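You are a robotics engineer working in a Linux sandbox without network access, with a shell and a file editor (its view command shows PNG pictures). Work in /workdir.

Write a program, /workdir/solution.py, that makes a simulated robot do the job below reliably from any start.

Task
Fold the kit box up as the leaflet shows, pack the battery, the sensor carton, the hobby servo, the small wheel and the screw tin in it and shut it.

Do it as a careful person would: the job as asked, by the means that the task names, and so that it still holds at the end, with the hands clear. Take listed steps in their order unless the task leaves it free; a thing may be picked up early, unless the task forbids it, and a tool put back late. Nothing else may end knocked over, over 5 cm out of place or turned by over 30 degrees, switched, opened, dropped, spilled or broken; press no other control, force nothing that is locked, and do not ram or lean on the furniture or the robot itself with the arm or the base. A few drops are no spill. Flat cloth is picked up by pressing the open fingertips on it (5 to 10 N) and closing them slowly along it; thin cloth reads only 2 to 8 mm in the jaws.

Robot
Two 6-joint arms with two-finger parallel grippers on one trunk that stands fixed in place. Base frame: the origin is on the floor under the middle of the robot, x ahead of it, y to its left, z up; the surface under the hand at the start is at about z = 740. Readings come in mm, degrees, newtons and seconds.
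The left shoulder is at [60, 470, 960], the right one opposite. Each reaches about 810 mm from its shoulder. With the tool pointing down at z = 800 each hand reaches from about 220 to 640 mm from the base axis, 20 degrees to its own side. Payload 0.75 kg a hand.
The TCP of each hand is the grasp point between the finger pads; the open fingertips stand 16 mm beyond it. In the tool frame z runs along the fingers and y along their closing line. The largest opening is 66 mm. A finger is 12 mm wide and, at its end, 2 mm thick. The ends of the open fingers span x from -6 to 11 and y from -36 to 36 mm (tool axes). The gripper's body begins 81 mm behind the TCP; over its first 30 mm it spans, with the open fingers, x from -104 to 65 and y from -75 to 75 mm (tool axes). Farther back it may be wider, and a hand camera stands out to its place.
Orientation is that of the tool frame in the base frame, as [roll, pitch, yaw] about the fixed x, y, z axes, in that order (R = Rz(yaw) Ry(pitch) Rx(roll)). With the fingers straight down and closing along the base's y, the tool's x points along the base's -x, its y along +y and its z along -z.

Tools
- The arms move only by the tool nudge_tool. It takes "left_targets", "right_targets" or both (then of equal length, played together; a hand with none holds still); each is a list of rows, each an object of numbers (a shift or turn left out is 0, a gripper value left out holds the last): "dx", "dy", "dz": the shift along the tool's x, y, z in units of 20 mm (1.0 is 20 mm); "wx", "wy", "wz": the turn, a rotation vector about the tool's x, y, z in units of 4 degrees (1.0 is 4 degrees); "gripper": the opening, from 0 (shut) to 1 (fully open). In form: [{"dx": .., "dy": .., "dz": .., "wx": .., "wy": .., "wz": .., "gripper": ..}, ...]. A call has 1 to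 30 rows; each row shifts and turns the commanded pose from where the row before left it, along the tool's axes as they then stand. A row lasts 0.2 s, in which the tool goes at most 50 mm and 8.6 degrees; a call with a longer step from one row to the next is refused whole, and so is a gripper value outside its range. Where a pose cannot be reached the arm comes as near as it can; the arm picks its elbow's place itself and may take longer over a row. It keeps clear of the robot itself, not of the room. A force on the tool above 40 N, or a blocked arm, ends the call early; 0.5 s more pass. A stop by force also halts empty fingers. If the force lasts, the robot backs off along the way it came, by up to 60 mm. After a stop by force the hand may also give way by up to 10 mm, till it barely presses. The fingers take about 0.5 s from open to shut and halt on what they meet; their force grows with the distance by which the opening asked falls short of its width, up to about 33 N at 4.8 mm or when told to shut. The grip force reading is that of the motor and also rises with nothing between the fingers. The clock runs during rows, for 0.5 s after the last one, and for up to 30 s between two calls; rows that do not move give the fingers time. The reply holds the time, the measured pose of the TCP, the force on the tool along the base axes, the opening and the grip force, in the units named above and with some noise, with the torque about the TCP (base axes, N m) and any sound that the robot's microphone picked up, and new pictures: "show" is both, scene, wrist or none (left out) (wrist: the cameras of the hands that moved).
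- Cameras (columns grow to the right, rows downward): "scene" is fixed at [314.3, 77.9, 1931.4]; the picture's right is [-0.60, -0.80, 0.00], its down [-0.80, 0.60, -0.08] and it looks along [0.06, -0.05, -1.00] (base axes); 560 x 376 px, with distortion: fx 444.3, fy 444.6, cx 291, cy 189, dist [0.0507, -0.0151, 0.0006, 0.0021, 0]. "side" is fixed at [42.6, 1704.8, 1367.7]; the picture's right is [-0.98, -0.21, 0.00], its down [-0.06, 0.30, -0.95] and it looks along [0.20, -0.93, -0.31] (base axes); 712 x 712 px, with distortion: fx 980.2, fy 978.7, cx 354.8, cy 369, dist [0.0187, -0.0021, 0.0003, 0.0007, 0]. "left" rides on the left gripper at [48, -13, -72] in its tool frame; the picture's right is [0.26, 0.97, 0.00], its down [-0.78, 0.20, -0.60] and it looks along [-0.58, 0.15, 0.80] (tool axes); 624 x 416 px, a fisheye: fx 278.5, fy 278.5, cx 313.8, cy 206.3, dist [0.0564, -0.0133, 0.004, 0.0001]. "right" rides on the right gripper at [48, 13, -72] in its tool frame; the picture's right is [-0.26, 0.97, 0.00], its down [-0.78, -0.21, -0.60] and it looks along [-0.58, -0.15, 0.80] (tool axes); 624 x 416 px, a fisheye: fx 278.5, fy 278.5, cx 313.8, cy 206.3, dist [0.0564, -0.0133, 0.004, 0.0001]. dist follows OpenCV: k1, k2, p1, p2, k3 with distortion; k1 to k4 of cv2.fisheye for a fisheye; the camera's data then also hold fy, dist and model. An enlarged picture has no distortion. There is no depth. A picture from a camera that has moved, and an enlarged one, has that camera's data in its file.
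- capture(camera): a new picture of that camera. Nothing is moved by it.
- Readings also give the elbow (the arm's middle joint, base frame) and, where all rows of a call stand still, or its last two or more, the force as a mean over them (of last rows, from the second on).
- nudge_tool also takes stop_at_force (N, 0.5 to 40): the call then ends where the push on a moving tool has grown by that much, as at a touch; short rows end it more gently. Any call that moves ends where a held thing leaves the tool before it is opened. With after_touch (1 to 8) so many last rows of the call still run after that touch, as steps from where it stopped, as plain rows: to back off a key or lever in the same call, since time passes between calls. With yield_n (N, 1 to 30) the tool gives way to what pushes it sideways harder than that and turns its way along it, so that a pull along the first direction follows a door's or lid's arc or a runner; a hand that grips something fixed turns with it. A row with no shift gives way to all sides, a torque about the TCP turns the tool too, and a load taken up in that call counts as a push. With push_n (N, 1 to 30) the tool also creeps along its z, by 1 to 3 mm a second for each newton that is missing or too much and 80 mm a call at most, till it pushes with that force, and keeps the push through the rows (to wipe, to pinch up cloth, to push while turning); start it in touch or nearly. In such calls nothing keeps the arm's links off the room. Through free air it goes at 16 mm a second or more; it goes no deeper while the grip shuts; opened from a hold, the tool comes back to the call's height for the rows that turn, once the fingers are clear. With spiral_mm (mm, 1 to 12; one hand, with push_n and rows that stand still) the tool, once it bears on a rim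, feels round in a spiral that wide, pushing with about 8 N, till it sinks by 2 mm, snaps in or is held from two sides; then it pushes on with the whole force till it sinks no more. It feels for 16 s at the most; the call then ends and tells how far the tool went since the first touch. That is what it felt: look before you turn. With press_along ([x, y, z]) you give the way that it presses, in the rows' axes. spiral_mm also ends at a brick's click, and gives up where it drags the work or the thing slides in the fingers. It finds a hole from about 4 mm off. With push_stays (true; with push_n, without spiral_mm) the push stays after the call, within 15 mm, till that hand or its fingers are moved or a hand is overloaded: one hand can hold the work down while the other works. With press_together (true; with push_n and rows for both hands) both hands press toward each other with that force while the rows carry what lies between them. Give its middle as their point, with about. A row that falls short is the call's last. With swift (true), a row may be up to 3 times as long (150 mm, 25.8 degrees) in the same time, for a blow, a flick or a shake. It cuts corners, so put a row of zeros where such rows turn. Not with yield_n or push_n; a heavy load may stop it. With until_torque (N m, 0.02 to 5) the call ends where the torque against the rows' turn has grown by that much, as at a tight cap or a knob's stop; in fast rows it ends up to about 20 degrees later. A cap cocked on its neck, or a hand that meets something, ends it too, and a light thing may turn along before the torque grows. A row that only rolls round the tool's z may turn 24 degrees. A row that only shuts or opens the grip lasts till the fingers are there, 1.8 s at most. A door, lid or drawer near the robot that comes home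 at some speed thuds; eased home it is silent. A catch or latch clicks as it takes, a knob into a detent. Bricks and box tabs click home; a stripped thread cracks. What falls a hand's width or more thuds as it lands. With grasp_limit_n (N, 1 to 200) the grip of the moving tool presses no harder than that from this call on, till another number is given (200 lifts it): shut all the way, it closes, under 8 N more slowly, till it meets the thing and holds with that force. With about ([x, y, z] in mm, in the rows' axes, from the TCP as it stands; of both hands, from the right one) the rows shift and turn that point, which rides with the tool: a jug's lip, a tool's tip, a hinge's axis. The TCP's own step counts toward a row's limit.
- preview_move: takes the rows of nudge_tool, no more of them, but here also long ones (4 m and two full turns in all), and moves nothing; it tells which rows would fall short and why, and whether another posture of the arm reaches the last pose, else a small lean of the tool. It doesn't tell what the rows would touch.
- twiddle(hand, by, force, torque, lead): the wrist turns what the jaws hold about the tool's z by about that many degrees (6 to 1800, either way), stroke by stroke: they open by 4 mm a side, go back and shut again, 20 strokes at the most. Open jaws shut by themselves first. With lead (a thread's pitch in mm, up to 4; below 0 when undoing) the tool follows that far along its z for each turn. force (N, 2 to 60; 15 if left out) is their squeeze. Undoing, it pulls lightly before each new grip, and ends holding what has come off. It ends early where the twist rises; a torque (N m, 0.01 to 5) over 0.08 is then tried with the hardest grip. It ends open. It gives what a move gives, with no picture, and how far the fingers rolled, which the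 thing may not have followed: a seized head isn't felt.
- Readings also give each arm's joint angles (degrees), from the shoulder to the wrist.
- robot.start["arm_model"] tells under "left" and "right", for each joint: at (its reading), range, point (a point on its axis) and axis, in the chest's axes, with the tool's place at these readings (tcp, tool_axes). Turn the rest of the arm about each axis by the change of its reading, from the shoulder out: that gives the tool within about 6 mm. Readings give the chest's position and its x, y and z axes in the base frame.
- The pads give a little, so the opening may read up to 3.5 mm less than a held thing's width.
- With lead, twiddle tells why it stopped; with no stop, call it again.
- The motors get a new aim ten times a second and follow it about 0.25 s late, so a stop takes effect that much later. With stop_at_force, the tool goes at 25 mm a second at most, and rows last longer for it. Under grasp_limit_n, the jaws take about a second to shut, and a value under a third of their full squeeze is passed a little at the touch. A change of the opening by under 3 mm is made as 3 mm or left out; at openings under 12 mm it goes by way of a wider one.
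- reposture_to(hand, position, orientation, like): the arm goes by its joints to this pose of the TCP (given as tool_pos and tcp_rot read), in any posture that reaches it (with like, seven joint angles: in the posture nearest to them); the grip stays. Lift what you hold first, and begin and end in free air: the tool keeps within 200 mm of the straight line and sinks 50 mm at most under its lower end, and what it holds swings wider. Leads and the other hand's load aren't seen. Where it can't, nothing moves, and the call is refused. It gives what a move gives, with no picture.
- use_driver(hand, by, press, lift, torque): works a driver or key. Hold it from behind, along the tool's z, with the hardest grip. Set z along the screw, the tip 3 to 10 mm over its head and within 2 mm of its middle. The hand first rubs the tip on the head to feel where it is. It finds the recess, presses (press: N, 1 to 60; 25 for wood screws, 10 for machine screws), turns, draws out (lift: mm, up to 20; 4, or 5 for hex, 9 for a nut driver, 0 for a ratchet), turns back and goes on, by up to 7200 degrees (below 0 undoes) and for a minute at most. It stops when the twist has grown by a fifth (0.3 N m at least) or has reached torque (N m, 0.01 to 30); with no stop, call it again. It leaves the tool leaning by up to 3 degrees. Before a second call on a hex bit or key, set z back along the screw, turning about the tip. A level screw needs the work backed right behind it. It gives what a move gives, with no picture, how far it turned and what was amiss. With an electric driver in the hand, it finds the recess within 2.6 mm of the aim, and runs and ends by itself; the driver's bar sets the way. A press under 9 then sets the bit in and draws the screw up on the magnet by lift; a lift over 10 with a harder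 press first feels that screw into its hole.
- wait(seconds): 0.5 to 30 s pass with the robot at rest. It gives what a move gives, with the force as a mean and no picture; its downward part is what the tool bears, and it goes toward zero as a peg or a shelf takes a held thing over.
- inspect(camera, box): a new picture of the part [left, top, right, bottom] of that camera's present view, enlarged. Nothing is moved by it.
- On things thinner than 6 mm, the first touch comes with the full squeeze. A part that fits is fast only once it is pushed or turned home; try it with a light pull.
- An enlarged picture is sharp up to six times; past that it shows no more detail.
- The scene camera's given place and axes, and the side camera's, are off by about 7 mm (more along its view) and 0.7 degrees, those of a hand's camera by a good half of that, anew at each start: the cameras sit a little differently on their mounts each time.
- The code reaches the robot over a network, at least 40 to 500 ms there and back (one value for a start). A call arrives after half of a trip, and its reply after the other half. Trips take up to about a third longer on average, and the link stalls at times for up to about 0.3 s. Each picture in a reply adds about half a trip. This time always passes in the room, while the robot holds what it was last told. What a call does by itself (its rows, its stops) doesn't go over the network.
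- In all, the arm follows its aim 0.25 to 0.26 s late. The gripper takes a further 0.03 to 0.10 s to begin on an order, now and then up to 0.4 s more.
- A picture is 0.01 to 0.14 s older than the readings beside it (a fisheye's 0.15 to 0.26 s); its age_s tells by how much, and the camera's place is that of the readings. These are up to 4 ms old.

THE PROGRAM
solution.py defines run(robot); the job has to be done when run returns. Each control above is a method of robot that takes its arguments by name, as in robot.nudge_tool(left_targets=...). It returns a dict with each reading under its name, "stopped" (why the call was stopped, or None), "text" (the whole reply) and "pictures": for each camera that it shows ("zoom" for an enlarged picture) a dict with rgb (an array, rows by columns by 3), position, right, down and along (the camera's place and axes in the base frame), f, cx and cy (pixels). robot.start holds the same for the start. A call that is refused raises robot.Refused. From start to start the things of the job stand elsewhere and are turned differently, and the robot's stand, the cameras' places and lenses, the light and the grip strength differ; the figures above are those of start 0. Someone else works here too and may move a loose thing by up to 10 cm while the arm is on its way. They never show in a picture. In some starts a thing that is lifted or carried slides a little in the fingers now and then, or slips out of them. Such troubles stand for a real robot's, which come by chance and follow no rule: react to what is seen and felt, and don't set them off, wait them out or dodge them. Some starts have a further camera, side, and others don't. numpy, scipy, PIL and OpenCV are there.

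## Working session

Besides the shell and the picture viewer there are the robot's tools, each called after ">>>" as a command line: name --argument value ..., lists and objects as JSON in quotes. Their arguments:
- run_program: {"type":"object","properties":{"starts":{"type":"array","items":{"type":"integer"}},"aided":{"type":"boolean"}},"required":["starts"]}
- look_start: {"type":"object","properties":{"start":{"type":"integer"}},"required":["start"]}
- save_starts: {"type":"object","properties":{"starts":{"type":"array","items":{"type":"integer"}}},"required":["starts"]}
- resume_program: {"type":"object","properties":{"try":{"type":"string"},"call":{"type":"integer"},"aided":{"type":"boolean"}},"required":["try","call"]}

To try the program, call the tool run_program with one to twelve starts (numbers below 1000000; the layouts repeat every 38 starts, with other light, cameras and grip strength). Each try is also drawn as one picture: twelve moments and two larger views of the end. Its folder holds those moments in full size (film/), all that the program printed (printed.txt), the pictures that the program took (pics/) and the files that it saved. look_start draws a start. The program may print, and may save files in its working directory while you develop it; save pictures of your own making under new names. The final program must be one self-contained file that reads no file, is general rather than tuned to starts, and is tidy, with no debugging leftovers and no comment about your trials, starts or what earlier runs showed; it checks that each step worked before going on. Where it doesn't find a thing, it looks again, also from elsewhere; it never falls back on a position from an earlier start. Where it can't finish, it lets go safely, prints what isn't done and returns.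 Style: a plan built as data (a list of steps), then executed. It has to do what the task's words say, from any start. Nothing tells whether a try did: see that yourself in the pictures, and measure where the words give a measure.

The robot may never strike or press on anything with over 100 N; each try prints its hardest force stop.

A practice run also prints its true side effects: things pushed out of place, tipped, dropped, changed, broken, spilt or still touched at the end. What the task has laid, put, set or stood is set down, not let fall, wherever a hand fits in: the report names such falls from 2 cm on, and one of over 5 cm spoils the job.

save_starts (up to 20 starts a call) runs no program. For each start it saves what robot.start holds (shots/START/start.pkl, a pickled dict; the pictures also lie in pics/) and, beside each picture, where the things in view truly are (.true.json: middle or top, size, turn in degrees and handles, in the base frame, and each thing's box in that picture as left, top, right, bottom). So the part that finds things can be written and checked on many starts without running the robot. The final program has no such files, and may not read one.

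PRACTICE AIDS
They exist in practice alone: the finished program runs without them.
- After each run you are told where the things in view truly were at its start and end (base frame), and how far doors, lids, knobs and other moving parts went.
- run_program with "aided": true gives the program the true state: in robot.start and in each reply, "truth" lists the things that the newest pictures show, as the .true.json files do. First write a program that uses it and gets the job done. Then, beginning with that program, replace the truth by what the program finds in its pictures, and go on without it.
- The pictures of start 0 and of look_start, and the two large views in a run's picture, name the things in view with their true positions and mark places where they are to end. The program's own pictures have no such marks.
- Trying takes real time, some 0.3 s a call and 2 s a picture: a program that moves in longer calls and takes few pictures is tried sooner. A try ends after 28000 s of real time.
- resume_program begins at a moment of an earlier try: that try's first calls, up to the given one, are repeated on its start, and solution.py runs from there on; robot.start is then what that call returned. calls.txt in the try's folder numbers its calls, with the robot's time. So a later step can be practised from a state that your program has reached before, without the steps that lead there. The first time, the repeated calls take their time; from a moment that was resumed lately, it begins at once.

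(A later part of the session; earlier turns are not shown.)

```bash
cd /workdir; wc -l src/*; python3 dev/sum.py 085
```

```text
    63 src/a_geom.py
   291 src/b_arm.py
   194 src/c_cam.py
   212 src/d_box.py
   212 src/e_track.py
   141 src/f_items.py
   312 src/g_paths.py
   792 src/h_job.py
  2217 total
085_start116 2@33: . . 0 17 95 3@57: 2 15 23 95 4@77: -42 92 5@83: -41 89 6@88: . . 7@93: 0/-1 0/11 45/14 8@106: 45/15 cc . 9@114: -41 88 10@122: -41 92 11@127: . . 1 15 24 96 12@151: -1 18 96 13@166: 2 15 24 67 14@185: . . 20@242: -0/0 9/-3 45/29 gap106:64(64) miss[10 16 8] gap54:78(?) 102/78 DONE t=967
085_start118 2@12: . . 0 16 24 95 3@41: . . 4 16 22 95 4@70: -42 90 5@76: -42 88 6@81: . . 7@86: 1/-1 1/10 43/13 8@99: 43/13 cc . 9@107: -41 87 10@115: -41 94 11@120: . . 2 15 24 96 12@145: -1 17 miss[-13  7  2] miss[-14 14 -3] 61 101 13@166: . . 3 16 26 66 14@190: . . 16@207: miss[ 9 -4 -16] rake 20@255: 1/-1 6/3 47/25 gap116:61(61) miss[13 16 3] gap55:78(?) 101/79 DONE t=1011
085_start121 2@12: . . 1 11 21 95 3@38: . . 2 15 24 94 4@66: -37 89 5@72: . . -40 90 6@87: . . 7@92: -1/1 -0/13 45/16 8@105: 44/17 cc . 9@113: -40 89 10@121: . . -38 94 11@131: . . 1 14 23 99 12@156: . . 1 16 25 98 13@178: 2 17 67 14@192: . . 16@209: rake 20@258: 2/-2 10/-4 44/29 gap108:63(63) miss[10 16 4] gap54:78(?) 102/77 DONE t=1088
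085_start123 2@19: . . 1 16 93 3@41: 3 15 22 95 4@61: . . -42 92 5@76: -39 89 6@81: . . 7@86: 0/-1 1/9 44/12 8@99: 44/11 cc . 9@107: -38 87 10@115: -42 94 11@120: . . 1 16 26 94 12@144: 0 15 25 98 13@162: . 2 17 67 14@177: . . . 20@238: 1/-1 10/-4 50/23 gap110:63(63) miss[13 17 2] gap55:78(?) 101/78 DONE t=1009
085_start124 0@0: <<11 the pictures of the blank do not agree>> 2@33: . . 1 17 95 3@55: . . 2 15 22 95 4@84: -42 90 5@90: -41 90 6@95: . . 7@100: 1/-3 1/8 44/16 8@113: 44/15 cc . 9@121: -41 90 10@129: -41 94 11@134: . . 0 16 24 98 12@158: -0 17 100 13@173: 1 15 25 69 14@192: . . . 20@253: -2/4 10/-4 SHARE0.54 45/29 gap100:65(65) miss[11 14 4] gap54:78(?) 101/79 DONE t=1100
085_start127 2@13: . . 0 16 25 94 3@39: . . 3 15 23 95 4@68: -42 90 5@74: . . -40 88 6@89: . . 7@94: 0/-1 0/12 44/16 8@107: 44/16 cc . 9@115: -40 90 10@123: . . -40 91 11@133: . . 0 17 97 12@152: . . 1 17 miss[-12  5  0] miss[-13 14 -5] 56 103 13@176: . . 2 15 25 69 14@200: . . 15@205: rake <<218 stopped in row 21 (left hand): the held thing left the tool; the commanded pose is now the measured one>> <<228 the battery is not properly in the fingers>> <<239 stopped in row 6 (left hand): the held thing left the tool; the commanded pose is now the measured one>> 18@280: rake 20@305: 2/-3 5/7 46/28 gap103:65(64) gap54:78(?) 88/91 DONE t=1248
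085_start128 2@26: . . 1 14 23 95 3@54: 1 16 24 95 4@73: . . -42 91 5@88: -41 90 6@93: . . 7@98: 0/-0 0/12 45/15 8@111: 45/15 cc . 9@119: -41 88 10@127: -42 93 11@132: . . 0 17 92 100 12@157: -1 15 26 98 13@174: 2 17 71 14@189: . . 17@217: <<223 stopped in row 12 (left hand): the held thing left the tool; the commanded pose is now the measured one>> <<234 stopped in row 10 (left hand): the held thing left the tool; the commanded pose is now the measured one>> 20@269: 1/-1 11/-2 47/27 gap106:64(64) miss[12 16 2] gap54:78(?) 101/78 DONE t=1104
085_start129 1@12: rake 2@24: . . 1 4 17 94 3@50: . . 2 16 94 4@74: -42 90 5@80: . . -40 89 6@95: . . 7@100: 1/-1 0/10 40(45!)/23 8@113: 41/21 cc . 9@121: -39 89 10@129: . . -41 92 11@139: . . 1 16 26 98 12@162: . . 1 17 miss[-12  9 -4] miss[-12 13 -5] 51 102 13@188: . . 1 15 24 67 14@212: . . 19@259: rake 20@273: 2/-1 5/5 45/28 gap106:64(64) miss[12 15 3] gap54:78(?) 101/79 DONE t=1060
085_start132 2@12: . . 0 17 94 3@35: . . 4 15 23 96 4@64: -42 90 5@70: -41 88 6@75: . . 7@80: 0/-0 1/11 44/13 8@93: 45/12 cc . 9@101: -41 88 10@109: -41 94 11@114: . . 0 16 23 98 12@138: 2 19 103 13@151: 2 17 69 14@165: . . . 15@174: rake rake 19@227: rake 20@241: 2/-2 12/-6 ERR[0 -7 -1] 53/19 gap110:62(63) miss[13 14 2] gap54:78(?) 101/78 DONE t=1009
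085_start139 2@26: . . 1 16 95 3@48: 3 15 21 95 4@68: -44 91 5@74: -42 92 6@79: . . 7@84: 1/-3 1/11 45/16 8@97: 42/19 cc . 9@105: -42 91 10@113: -41 93 11@118: . . 1 16 24 miss[13 -4 -4] 88 99 12@147: 1 18 101 13@160: . . 1 16 69 14@179: . . 20@236: 3/-2 7/3 50/23 gap110:62(62) miss[8 15 3] gap54:78(?) 101/78 DONE t=1024
085_start141 2@19: . . . . 1 15 24 87 <<54 a panel cannot be made out>> 86 <<62 a panel cannot be made out>> 86 <<69 a panel cannot be made out>> 85 <<76 a panel cannot be made out>> <<77 GAVE UP fold up the far side>>
085_start143 2@19: . . 1 17 95 3@42: 3 14 22 94 4@62: -39 90 5@68: -42 89 6@73: . . 7@78: 0/-0 0/11 45/15 8@91: 45/15 cc . 9@99: -42 89 10@107: -39 93 11@112: . . 2 16 miss[13 -3 -3] miss[12 -3 -4] 99 12@132: 0 16 101 13@147: . 2 16 25 72 14@168: . . 17@195: rake 20@235: 2/0 8/4 ERR[0 -6 -1] 51/21 gap115:60(61) miss[11 15 3] gap54:78(?) 100/79 DONE t=953
```

```bash
cd /workdir; cat src/h_job.py
```

```text
# ---------------------------------------------------------------- the job

NEAR, MIDDLE, FAR = 1, 0, -1
FRONT, BACK = -1, 1
WORK_ROOM = mirrored([(60, -228), (162, -140), (162, 200), (138, 315), (75, 382)])


def distance_to(points, hull):
    """How far points lie outside the convex hull of other points, seen from above."""
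    hull = cv2.convexHull(np.float32(hull)[:, :2].copy())
    return -np.array([cv2.pointPolygonTest(hull, (float(p[0]), float(p[1])), True) for p in points])


def footprint(box):
    return box.point(np.vstack(box.outlines()))


def between(box, at, n):
    """The box at n + 1 even steps from where it is to another place."""
    way = np.r_[at[:2] - box.at[:2], wrap(at[2] - box.at[2])]
    return [box.moved(box.at + t * way) for t in np.linspace(0, 1, n + 1)]


class Job:
    """The steps. Each begins by looking at how things stand, so that it can be done again after a mishap."""

    def __init__(self, robot):
        self.hands = Hands(robot)
        self.items = {item.name: item for item in make_items()}
        self.box = Box(0, 0, 0)
        self.holds = {}                        # where a hand is pinning the box down
        self.scene = None                      # the scene camera's corrected place and axes
        self.seen = {'table': False, 'yellow': False}      # which cells of TOP have shown these colours
        self.stand = None                      # the corners of the leaflet's stand
        self.furniture = []
        self.near = 1                          # the sign of the box's x on the robot's side
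        self.front, self.rear = self.hands.arms
        self.edge = -np.inf                    # the x of the table's edge
        self.window = {}                       # the range of x in which each side of the box can be worked on

    # -- moving and looking

    def move(self, arm, ways, height=None, **options):
        """Plays ways with one hand, braced by the other if that holds the box; with a height, travels there first."""
        ways = ways if isinstance(ways, list) else [ways]
        self.holds.pop(arm, None)
        if height is not None:
            if not arm.fits(arm.route(ways[0], height) + ways[1:]):
                ways = [arm.eased(way) for way in ways]
            ways = arm.route(ways[0], height) + ways[1:]
        options.setdefault('brace', next(iter(self.holds), None) if any(w.push[:2].any() for w in ways) else None)
        self.hands.move({arm: ways}, **options)

    def view(self, arm, way=None, height=110):
        """A picture from a hand's camera, taken at a way."""
        if way is None:
            reply = self.hands.call('capture', camera=arm.name)
        else:
            self.move(arm, arm.eased(Way(way.p, way.R, OPENING, dwell=1)), height, show='wrist')
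            reply = self.hands.reply
        return View(reply['pictures'][arm.name]).ride_on(arm, self.edge, self.stand)

    def vantage(self, y, z=130, tilt=20, aside=None):
        """A way from which a hand at one end of the box looks along it; or across it, from so far toward the robot."""
        end = (0, np.sign(y))
        return Way(self.box.point(self.near * (aside or 0), y, z),
                   lean(self.box, end, tilt, end if aside is None else (self.near, 0)))

    def look(self, arm, *ways, creases=(), folds=None, height=110):
        """Finds the box and the angles of some creases anew; folds: the ways in which these may stand."""
        views = [self.view(arm, way, height) for way in ways or [None]]
        box, share, score = locate(self.box, views, creases, folds)
        if share < .6 or score < 18:
            views.append(self.view(arm, Way(arm.goal[0] + vec(-35, 0, 50), arm.goal[1]), height))
            box, share, score = locate(self.box, views, creases, folds)
        if share < .5:
            raise Failed('the box is not where it was')
        if score < 10:
            raise Failed('a panel cannot be made out')
        self.box.at, self.box.fold = box.at, box.fold

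    def gauge(self, arm, name, angles, ways, others=(), height=80):
        """Measures a crease."""
        self.look(arm, *ways, creases=(name, *others), folds=[{name: angle} for angle in angles], height=height)
        return self.box.fold[name]

    def overview(self):
        """Takes both hands aside for a picture from the scene camera."""
        self.holds.clear()
        for arm in self.hands.arms:
            self.hands.swing(arm, vec(150, arm.side * 230, 1030), aim(-Z, -Y * arm.side), arm.home)
        view = View(self.hands.call('capture', camera='scene')['pictures']['scene'])
        view.p, view.R = self.scene or (view.p, view.R)
        return view

    def hold(self, arm, at, R, force=22):
        """Pins the box down at a point with the shut fingertips."""
        if self.holds.get(arm) == at:
            return
        p, beside = self.box.point(at), arm in self.holds and abs(self.holds[arm][1] - at[1]) < 30
        R = arm.eased(Way(p, arm.eased(Way(p + Z * 60, R)).R)).R
        self.move(arm, [touching(p + Z * (18 if beside else 60), R), touching(p + Z * 6, R, step=25),
                        touching(p, R, force, step=1.5)], 20 if beside else 100, grasp_limit_n=200)
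        if abs(arm.tip()[2] - arm.goal[0][2]) > 7:
            raise Failed('the %s hand did not land on the box' % arm.name)
        self.holds[arm] = at

    def hold_floor(self, arm, y, x=0, force=22):
        end = FRONT if arm is self.front else BACK
        self.hold(arm, (x, y, CARD), lean(self.box, (0, end), 26 if y > END else 20, (0, -end)), force)

    def let_go(self):
        """Opens what is gripped and lifts both hands clear."""
        self.holds.clear()
        for arm in (self.rear, self.front):
            for _ in range(2):
                p, R = arm.pose()
                grip = min(OPENING, arm.width + 14) if arm.width > 1.5 else 0
                try:
                    if p[2] < TABLE + 140:
                        self.move(arm, [Way(p + Z, R, grip, step=.5, dwell=2), Way(p + Z * 30, R, step=8),
                                        arm.eased(Way(vec(*p[:2], TABLE + 150), R))])
                    break
                except Failed:
                    continue

    def find_again(self):
        """Looks for the box with the scene camera; a hand's camera chooses between that place and the last one."""
        if self.scene is None:
            return
        moved = self.box.moved(self.box.at)
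        find_box(self.overview(), moved, moved.at[2] + np.arange(-40, 41, 2.), 150)
        if np.linalg.norm(moved.at - self.box.at) > 14:
            views = [self.view(self.front, self.vantage(-150, 220))]
            self.box.at = max((locate(box, views) for box in (self.box, moved)), key=lambda found: found[1])[0].at

    # -- finding things

    def survey(self):
        """Finds the blank, calibrates both arms against it, and finds the things."""
        for arm in self.hands.arms:
            arm.forget()
        scene = self.overview()
        if find_box(scene, self.box, np.arange(0, 360, 2.)) < .45:
            raise Failed('the blank is not in sight')
        self.calibrate()
        fit_view(scene, self.box, (8, 5, 3, 2), (8, .8))
        self.scene = scene.p, scene.R
        self.near = 1 if cosd(self.box.at[2]) < 0 else -1
        self.front, self.rear = self.hands.arms[::self.near]
        self.search(list(self.items.values()), scene)
        self.lay_out()

    def lay_out(self):
        """Notes the furniture, and where a hand fits between the box and the robot's body or the stand."""
        table = self.seen['table']
        self.furniture = [solid(c) for c in (self.stand, find_bin(self.seen['yellow'] & ~table)) if c is not None]
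        for arm in self.hands.arms:
            arm.furniture = [BODY] + self.furniture
        self.edge = TOP[0][0] + 10 * (np.flatnonzero(table[:55].sum(1) < 16).max(initial=0) + 1)
        stand = np.inf if self.stand is None else self.stand[:, 0].min()
        for which, body, apart in ((NEAR, 388, 135), (MIDDLE, 355, 135), (FAR, 345, 166)):
            least = max(body, self.edge + 56)
            self.window[which] = least, max(least + 22, min(410, stand - apart))

    def calibrate(self):
        hands, box, sights = self.hands, self.box, []
        middle = vec(385, np.clip(box.point(0, 83, 0)[1], -40, 40), TABLE)
        for arm in hands.arms:
            hands.swing(arm, vec(330, arm.side * 250, 960), aim(-Z, -X), arm.home)
        for x, y, z, turn, ahead, aside in ((-10, 130, 190, -20, 0, 0), (30, 150, 110, -80, -10, 0),
                                            (-40, 190, 70, -80, 0, -15), (-60, 170, 90, -20, 15, -10),
                                            (20, 170, 70, 40, -15, 5), (-20, 150, 90, 80, 0, 5)):
            hands.move({arm: Way(middle + vec(x, arm.side * y, z),
                                 aim(vec(sind(ahead), arm.side * sind(aside), -1), rot(Z * arm.side * turn) @ -X),
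                                 OPENING, dwell=1) for arm in hands.arms}, show='wrist')
            first = not sights
            for arm in hands.arms:
                view = View(hands.reply['pictures'][arm.name]).ride_on(arm)
                if first:
                    arm.mount = fit_mount([view])
                tried = []
                for shift in ((0, 0), (25, 0), (-25, 0), (0, 25), (0, -25))[:5 if first else 1]:
                    view.place()
                    view.p = view.p + (*shift, 0)
                    tried.append(fit_view(view, box, (30, 20, 12, 6, 3, 2), (15, 4)))
                sights.append(max(tried, key=lambda sight: sight.count))
            if first:
                calibrate(box, sights)
        for arm in hands.arms:
            arm.mount = fit_mount([sight.view for sight in sights if sight.view.arm is arm])
        seen = [sight for sight in sights if sight.count >= 35]
        if len(seen) < len(sights) - 2 or calibrate(box, seen) > 1.3:
            raise Failed('the pictures of the blank do not agree')

    def search(self, items, scene):
        """Looks for things all over the table: with the scene camera, then with the hands' from several places."""
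        def scour(view):
            for item in items:
                at, score = item.find(view, *TOP)
                if score > max(item.score, item.sure):
                    item.at, item.score = at, score
            plan = Plan(view, *TOP, 10., 0)
            self.seen = {colour: cells | (plan.maps[colour] > .6) for colour, cells in self.seen.items()}
            if self.stand is None:
                self.stand = find_stand(view)

        for item in items:
            item.score = 0.
        scour(scene)
        for x, y, turn in ((300, 380, 0), (330, 300, 60), (400, 420, -50), (400, 200, 0)):
            ways = {arm: Way(vec(x, arm.side * y, 990), aim(-Z, rot(Z * arm.side * turn) @ -X), OPENING, dwell=1)
                    for arm in self.hands.arms}
            self.hands.move({arm: arm.route(way, 150) for arm, way in ways.items()}, show='wrist')
            for arm in self.hands.arms:
                scour(View(self.hands.reply['pictures'][arm.name]).ride_on(arm))
            if all(item.score for item in items):
                return

    def nearest(self, p):
        return self.hands.left if p[1] > 0 else self.hands.right

    def facing(self, arm, item, height, turn):
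        """A way from which a hand looks at a thing: over it, or as much nearer the shoulder as is needed."""
        inward = arm.inward(item.at)
        R = aim(-Z, rot(Z * turn) @ inward)
        for back in range(0, 400, 20):
            p = vec(*item.at[:2], TABLE + height) + inward * back
            if arm.span(p) < 545 and room(self.furniture, p, R, OPENING) > 2 * BERTH:
                break
        return Way(p, R)

    def in_box(self, item, margin=-12):
        return bool(np.all(np.abs(self.box.local(item.grip_point())[:2]) < SIDE + margin))

    def sighted(self, item, view):
        """Looks in a picture for a thing, around where it was; if that was over the box, also inside that."""
        for look, middle, reach in [(item, item.at, 160)] + [(item.on_card, self.box.at, 85)] * self.in_box(item, 40):
            at, score = look.find(view, middle[:2] - reach, middle[:2] + reach)
            if score > max(.6, look.sure):
                item.at = at
                return True
        return False

    def spot(self, item):
        """Looks closely at where a thing was, and all over the table if it is not there."""
        for _ in range(2):
            if item.at is not None:
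                arm = self.nearest(item.at)
                for height, turn in ((110, 0), (190, 60)):
                    if self.sighted(item, self.view(arm, self.facing(arm, item, height, turn))):
                        return
            self.search([item], self.overview())
        raise Failed('the %s is not in sight' % item.name)

    # -- handling things

    def others(self, item):
        return [other for other in self.items.values() if other is not item and other.at is not None]

    def around(self, item):
        """The other things and the box's standing panels, as solids."""
        panels = [self.box.point(outline) for outline in self.box.outlines() if outline[:, 2].max() > 12]
        return ([solid(other.top()) for other in self.others(item)]
                + [solid(np.vstack([panel + d for d in np.r_[np.eye(3), -np.eye(3)] * CARD])) for panel in panels])

    def free_places(self, item, arm, keep_out, margin):
        """Bare places in the open for a thing, within easy reach and outside some outlines; the nearest first."""
        bare = cv2.erode(np.uint8(self.seen['table']), np.ones((2 * int((item.radius + 10) / 10) + 1,) * 2, np.uint8))
        places = np.argwhere(bare) * 10. + TOP[0]
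        places = np.c_[places, np.full(len(places), TABLE)]
        places = places[(np.abs(arm.span(places) - 380) < 170) & (places[:, 1] * arm.side > 0)]
        ring = np.array([rot(Z * a) @ vec(120, 0, 112) for a in range(0, 360, 8)])
        places = places[gap(arm.furniture, places[:, None] + ring).min(1) > BERTH + 8]
        for outline, apart in [(other.top(), 26) for other in self.others(item)] + [(o, margin) for o in keep_out]:
            places = places[distance_to(places, outline) > item.radius + apart]
        if not len(places):
            raise Failed('there is no room for the ' + item.name)
        return places[np.linalg.norm(places[:, :2] - item.at[:2], axis=1).argsort()]

    def stays(self, item, arm, way):
        """Looks at a thing from close above it; returns whether it lies about as it was last seen."""
        was = item.at
        if not self.sighted(item, self.view(arm, way, 65)):
            raise Failed('the %s is no longer where it was' % item.name)
        return np.linalg.norm((item.at - was)[:2]) < 14 and abs(wrap(item.at[2] - was[2], 180)) < 15

    def open_place(self, item, arm):
        """The place in the open to which a thing is best drawn."""
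< truncated lines 292-482 >
...in)
            pinched = angle < (16 if pinched else 28)
            if pinched:
                self.pinch(arm, Cut(box, *crease, pitches[0]), size[0], max(0, angle), 32)
                box.fold[name] += 9
                continue
            cut = Cut(box, *crease, pitches[1])
            bend, back = bend_ways(cut, *size, angle, most - 3 * bool(press), press, drag)
            self.move(arm, bend, 70)
            for _ in range(4):
                short = most - cut.bent(arm)
                if short < 1.5 or np.hypot(*cut.finger(arm, 1)) < size[0] - 26:
                    break
                last = bend[-1]
                last.p, last.step, last.dwell = last.p + cut.v(*polar(min(short, 8) * .66, most + 90)), 2, 3
                self.move(arm, last)
            self.hands.call('wait', seconds=6)
            self.move(arm, back)
            box.fold.update({name: KEEPS * most, **{ear: -40 for ear in ears}})
        raise Failed('the crease does not keep its fold')

    def fold_side(self, which):
        s = which * self.near
        self.box.loose = [('side', s)]
        self.slide(50, which, -50)
        self.fold_panel(self.front, (52, -32 * s), ('side', s), ((s * SIDE, -50), (s, 0), (0, -1)),
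                        (12, 12) if which == NEAR else (15, 18), (51.7, 186), 153, 8, 84,
                        (('front ear', s), ('back ear', s)))

    def fold_wing(self, which):
        s = which * self.near
        self.box.loose = [('wing', s)]
        self.slide(140, which, 282)
        self.fold_panel(self.rear, (164, -44 * s), ('wing', s), ((s * WING, 282), (s, 0), (0, 1)),
                        (12, 14) if which == NEAR else (4, 16), (44.4, 169), 160, 2, 94, drag=.45)

    def fold_flap(self):
        self.box.loose = ['flap']
        self.slide(140, MIDDLE, LID_END)
        self.fold_panel(self.rear, (162, 0), 'flap', ((0, LID_END), (0, 1), (self.near, 0)),
                        (0, 0), (43.4, 163), 112, 0, 52)

    def fold_ear(self, end, which):
        box, s = self.box, which * self.near
        name = ('front ear' if end == FRONT else 'back ear', s)
        arm, holder, pin = (self.front, self.rear, 60) if end == FRONT else (self.rear, self.front, -35)
        box.loose = [name]
        self.slide(50, which, end * 120)
        for _ in range(3):
            angle = self.gauge(arm, name, np.arange(-72, 116, 5.), [self.vantage(end * 150)],
                               [('side', s)] if end == FRONT else ())
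            if angle > 80:
                return
            self.hold_floor(holder, pin)
            bend, back = ear_ways(box, s, end, angle)
            self.move(arm, bend, 80, step=20)
            self.hands.call('wait', seconds=5)
            self.move(arm, back, step=20)
            box.fold[name] = 87
        raise Failed('the ear does not stay in')

    def square_sides(self, y=-55, ears=(('front ear', 1), ('front ear', -1))):
        """Sets both sides upright, so that the inner wall will pass between them."""
        sides, height = (('side', 1), ('side', -1)), 75 if self.box.fold['front'] < 20 else 130
        for _ in range(3):
            self.look(self.front, self.vantage(-150), creases=(*sides, *ears), height=130)
            leaning = [s for _, s in sides if self.box.fold['side', s] < 87]
            if not leaning:
                return
            self.hold_floor(self.rear, y + 110)
            for s in leaning:
                self.move(self.front, square_ways(Cut(self.box, (s * SIDE, y), (s, 0), (0, -1), 15)), height, step=20)
                self.box.fold['side', s] = 90

    def front_cut(self, y=END):
        return Cut(self.box, (0, -y), (0, -1), (self.near, 0))

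    def gauge_front(self):
        """Measures the front wall's angle and the sum of the two creases above it."""
        self.box.loose = ['front']
        folds = [{'front': a, 'top': .2 * b + b * b / 800, 'inner': .8 * b - b * b / 800}
                 for a in (0, *range(10, 92, 5)) for b in (*range(0, 40, 4), *range(40, 181, 10))]
        self.look(self.front, self.vantage(-220), self.front_cut().over(10, 130, 70),
                  creases=('front', 'inner'), folds=folds, height=130)
        fold = self.box.fold
        return fold['front'], fold['top'] + fold['inner']

    def raise_front(self):
        for _ in range(6):
            front, over = self.gauge_front()
            if front > 30:
                return
            self.hold_floor(self.rear, 74)
            if over < 9:
                self.pinch(self.front, self.front_cut(ROLL), 50.1, max(0, over), 40)
                self.box.fold['inner'] = 14
            else:
                self.move(self.front, raise_ways(self.front_cut(), 50 * sind(over) + 109 * sind(front)), 60, step=20)
                self.box.fold.update(front=46, top=4, inner=15)
        raise Failed('the front wall does not stay up')

    def press_wall(self, y):
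        """The rear hand presses on the top of the double wall."""
        box, arm = self.box, self.rear
        p = box.point(self.near * 75, y, HIGH + 2)
        R = arm.eased(Way(p + Z * 25, lean(box, (0, 1), 22, (0, -1)))).R
        self.move(arm, [Way(p + Z * 25, R, 0), Way(p + Z * 8, R, step=8, dwell=1),
                        Way(p, R, push=box.R @ vec(0, -2, -14), step=1.5),
                        Way(p - Z, R, push=box.R @ vec(0, -3, -27), step=.5, dwell=5)], 80)
        self.move(arm, [Way(p + Z * 3, R, step=1), Way(p + Z * 25, R, step=10), Way(box.point(0, 100, 130), R)])

    def lock_front(self):
        """Rolls the inner wall over the ears, clamps it and works it down until its tabs click into the floor."""
        box, arm, clicks = self.box, self.front, self.hands.clicks
        if box.fold['top'] + box.fold['inner'] > 55:
            self.square_sides(-25, ())
        front, over = self.gauge_front()
        self.hold_floor(self.rear, 74)
        cut = Cut(box, (-self.near * 45, -END), (0, -1), (self.near, 0))
        box.fold.update(front=52, top=35, inner=65)
        roll = roll_ways(cut, front, over) if front < 80 else [cut.way(-3.3, z, 0, 0, grip=40) for z in (75, 16)]
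        self.move(arm, roll + [clamp_way(cut, -4, 16)], 130, step=15, grasp_limit_n=200)
        for tilt in (10, 16):
            if arm.width > 11.5:
                z = arm.tip()[2] - TABLE
                self.move(arm, [clamp_way(cut, tilt, z + 1, 4), clamp_way(cut, -4, z - 1)])
        for shift in (3, 0, 6):
            if self.hands.clicks < clicks + 2 and arm.width < 11.5:
                self.move(arm, clamp_way(cut, -4, arm.tip()[2] - TABLE), grasp_limit_n=13)
                self.press_wall(box.local(arm.tip())[1] + shift)
        p, R = arm.pose()
        self.move(arm, [Way(p, R, 45, dwell=2), Way(p + Z * 70, R)], step=15)
        if self.hands.clicks < clicks + 2 and front < 80:
            raise Failed('the tabs did not click')
        box.fold.update({'front': 90, 'top': 82, 'inner': 98, ('side', 1): 90, ('side', -1): 90,
                         ('front ear', 1): 90, ('front ear', -1): 90})
        box.loose = []
        self.look(arm, self.vantage(-150))

    def slot(self, item, arm):
        """Where a thing goes in the box, and the tool axes for setting it there."""
        away, left, across = item.slot
        camera = (0, -self.near * arm.side) if across else (self.near, 0)
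        return self.box.point(-self.near * away, 4.5 - self.near * left, CARD), lean(self.box, (0, 0), 0, camera)

    def pack(self, name):
        """One hand puts a thing in its place while the other watches the box."""
        item = self.items[name]
        if item.at is None:
            self.spot(item)
        for arm in self.hands.arms:
            if arm is not self.nearest(item.at) or arm in self.holds:
                self.look(arm, self.vantage(300 if arm is self.rear else -260, 150, 10))
        self.spot(item)
        if self.in_box(item):
            return
        arm, offset = self.grasp(item)

        def slot_now():
            self.look(self.rear if arm is self.front else self.front)
            return self.slot(item, arm)

        self.carry(item, arm, offset, *self.slot(item, arm), slot_now)
        if not (self.sighted(item, self.view(arm, Way(*arm.goal), 95)) and self.in_box(item)):
            raise Failed('the %s does not show in the box' % name)

    def gauge_lid(self):
        """Measures the back wall's and the lid's angles while no hand holds them."""
        folds = [{'back': a, 'lid': b} for a in range(0, 91, 5) for b in range(0, 91, 5) if b < 1.2 * a + 10]
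        folds += [{'back': a * 2 / 3, 'lid': a / 3} for a in np.arange(1.5, 20, 1.5)]
        self.look(self.rear, self.vantage(200, 280, 0, 100), self.vantage(380, 190),
                  creases=('back', 'lid'), folds=folds, height=280)
        return self.box.fold['back'], self.box.fold['lid']

    def gauge_gap(self):
        """The front hand finds the box, then sees from low down how high the lit lid or flap begins over the wall."""
        self.box.loose = ['back']
        self.look(self.front, self.vantage(-130, 130, 27, 100), height=80)
        view = self.view(self.front, self.vantage(-190, 50, 30), 80)
        return bright_from(view, self.box), self.box.local(view.p)[1:]

    def loosen_lid(self):
        """Lifts the flat lid by its flap and puts it back, so that a finger will catch its edge."""
        grasp, lift, back = loosen_ways(self.box, self.near)
        self.move(self.rear, grasp, 80, grasp_limit_n=10)
        self.move(self.rear, lift)
        self.hands.call('wait', seconds=6)
        self.move(self.rear, back)

    def lift_lid(self, rest):
        """Bends the back wall up and the lid over, so that they stay standing."""
        up, back = lift_ways(partial(lid_way, self.box, self.near), rest)
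        self.move(self.rear, up, 110, step=20)
        self.hands.call('wait', seconds=6)
        self.move(self.rear, back, step=20)

    def lower_lid(self, rest):
        """The rear hand brings the back wall up and holds the lid half shut; returns the lid's angle."""
        box, front, rear = self.box, self.front, self.rear
        over, down = lower_ways(partial(lid_way, box, self.near), rest)
        self.move(rear, over, 250, step=20)
        if front in self.holds:
            p, R = front.pose()
            self.move(front, [Way(p + Z, R, step=.5), Way(p + box.R @ vec(0, -14, 6), R, step=6),
                              Way(box.point(0, -135, 85), R)], step=20)
        for _ in range(4):
            self.move(rear, down)
            box.fold.update(back=90, lid=64)
            lid = lid_angle(*self.gauge_gap(), box.fold['flap'])
            if 60 < lid < 67.5:
                return lid
            down.p = down.p + Z * np.clip(lid - 64, -8, 8)
        raise Failed('the lid is not where the hand should hold it')

    def tuck(self, lid):
        """The front hand leads the flap behind the front wall while the rear one backs the back wall."""
        box, front, rear, cut = self.box, self.front, self.rear, self.front_cut(0)
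        near, bend = tuck_ways(cut, box.fold['flap'], lid)
        self.move(front, near, step=15)
        self.move(front, bend, brace=rear)
        if front.tip()[2] - bend[-1].p[2] > 10:
            raise Failed('the flap does not go behind the front wall')
        self.hands.move({front: [press_way(cut, 83, 20, 3, step=6), press_way(cut, 86, 5, 3, step=8)],
                         rear: Way(*rear.pose(), push=cut.v(4, 0))})

    def press_lid(self):
        """Presses the lid home, no harder than it needs, and lets the creases settle."""
        box, front, rear, cut = self.box, self.front, self.rear, self.front_cut(0)
        for force in (5, 10, 15):
            way = press_way(cut, 91, force=force, step=4, dwell=2)
            self.move(front, way)
            if front.tip()[2] < way.p[2]:
                break
        self.hands.call('wait', seconds=8)
        q, S = rear.pose()
        self.move(rear, [Way(q + box.R @ vec(0, 4, 4), S, step=2), Way(q + box.R @ vec(0, 30, 60), S, step=15)])

    def stand_lid(self, rest):
        """With the front wall held down, lifts the lid until it stays standing; returns its two angles."""
        self.hold(self.front, (0, -93, HIGH), lean(self.box, (0, -1), 35, (0, 1)), 24)
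        for _ in range(4):
            if sum(rest) > 60:
                return rest
            if sum(rest) < 3:
                self.loosen_lid()
            else:
                self.lift_lid(rest)
            rest = self.gauge_lid()
        raise Failed('the lid does not stay up')

    def shut(self):
        """Brings the lid over, tucks the flap in behind the front wall and presses the lid home."""
        box = self.box
        box.loose = ['back']
        rest = self.gauge_lid()
        if sum(rest) < 110:
            self.look(self.front, self.vantage(-150))
            rest = self.stand_lid(rest)
        if sum(rest) < 160:
            self.tuck(self.lower_lid(rest))
        else:
            self.move(self.front, press_way(self.front_cut(0), 76), 130, step=20)
        self.press_lid()
        box.fold.update(back=90, lid=90)
        if self.gauge_gap()[0] > HIGH + 10 or sum(self.gauge_lid()) < 168:
            raise Failed('the lid does not stay down')


PLAN = [('find the blank and the things', Job.survey),
        ('make room around the blank', Job.clear),
        ('fold up the far side', Job.fold_side, FAR),
        ('fold up the near side', Job.fold_side, NEAR),
        ('fold in the near front ear', Job.fold_ear, FRONT, NEAR),
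        ('fold in the far front ear', Job.fold_ear, FRONT, FAR),
        ('set the sides upright', Job.square_sides),
        ('fold up the front wall', Job.raise_front),
        ('fold down the inner wall', Job.lock_front),
        ('fold in the far back ear', Job.fold_ear, BACK, FAR),
        ('fold in the near back ear', Job.fold_ear, BACK, NEAR),
        ('fold up the near wing', Job.fold_wing, NEAR),
        ('fold up the far wing', Job.fold_wing, FAR),
        ('fold up the flap', Job.fold_flap),
        ('slide the box between the hands', Job.slide, 10, MIDDLE, 0),
        *[('pack the ' + item.name, Job.pack, item.name) for item in make_items()],
        ('shut the lid', Job.shut)]
TRIES = 4


def attempt(job, label, step, *arguments):
    """Does one step; after a mishap, lets go, finds the box again and tries anew."""
    for tried in range(TRIES):
        try:
            if tried:
                job.find_again()
            step(job, *arguments)
            job.box.loose = []
            return True
        except Exception as trouble:
            print('Trouble trying to %s: %s' % (label, trouble))
            job.let_go()
    return False


def run(robot):
    job = Job(robot)
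    for done, step in enumerate(PLAN):
        if not attempt(job, *step):
            print('Not done: ' + '; '.join(label for label, *_ in PLAN[done:]))
            return
    job.let_go()
    print('The box is folded, packed and shut.')
```

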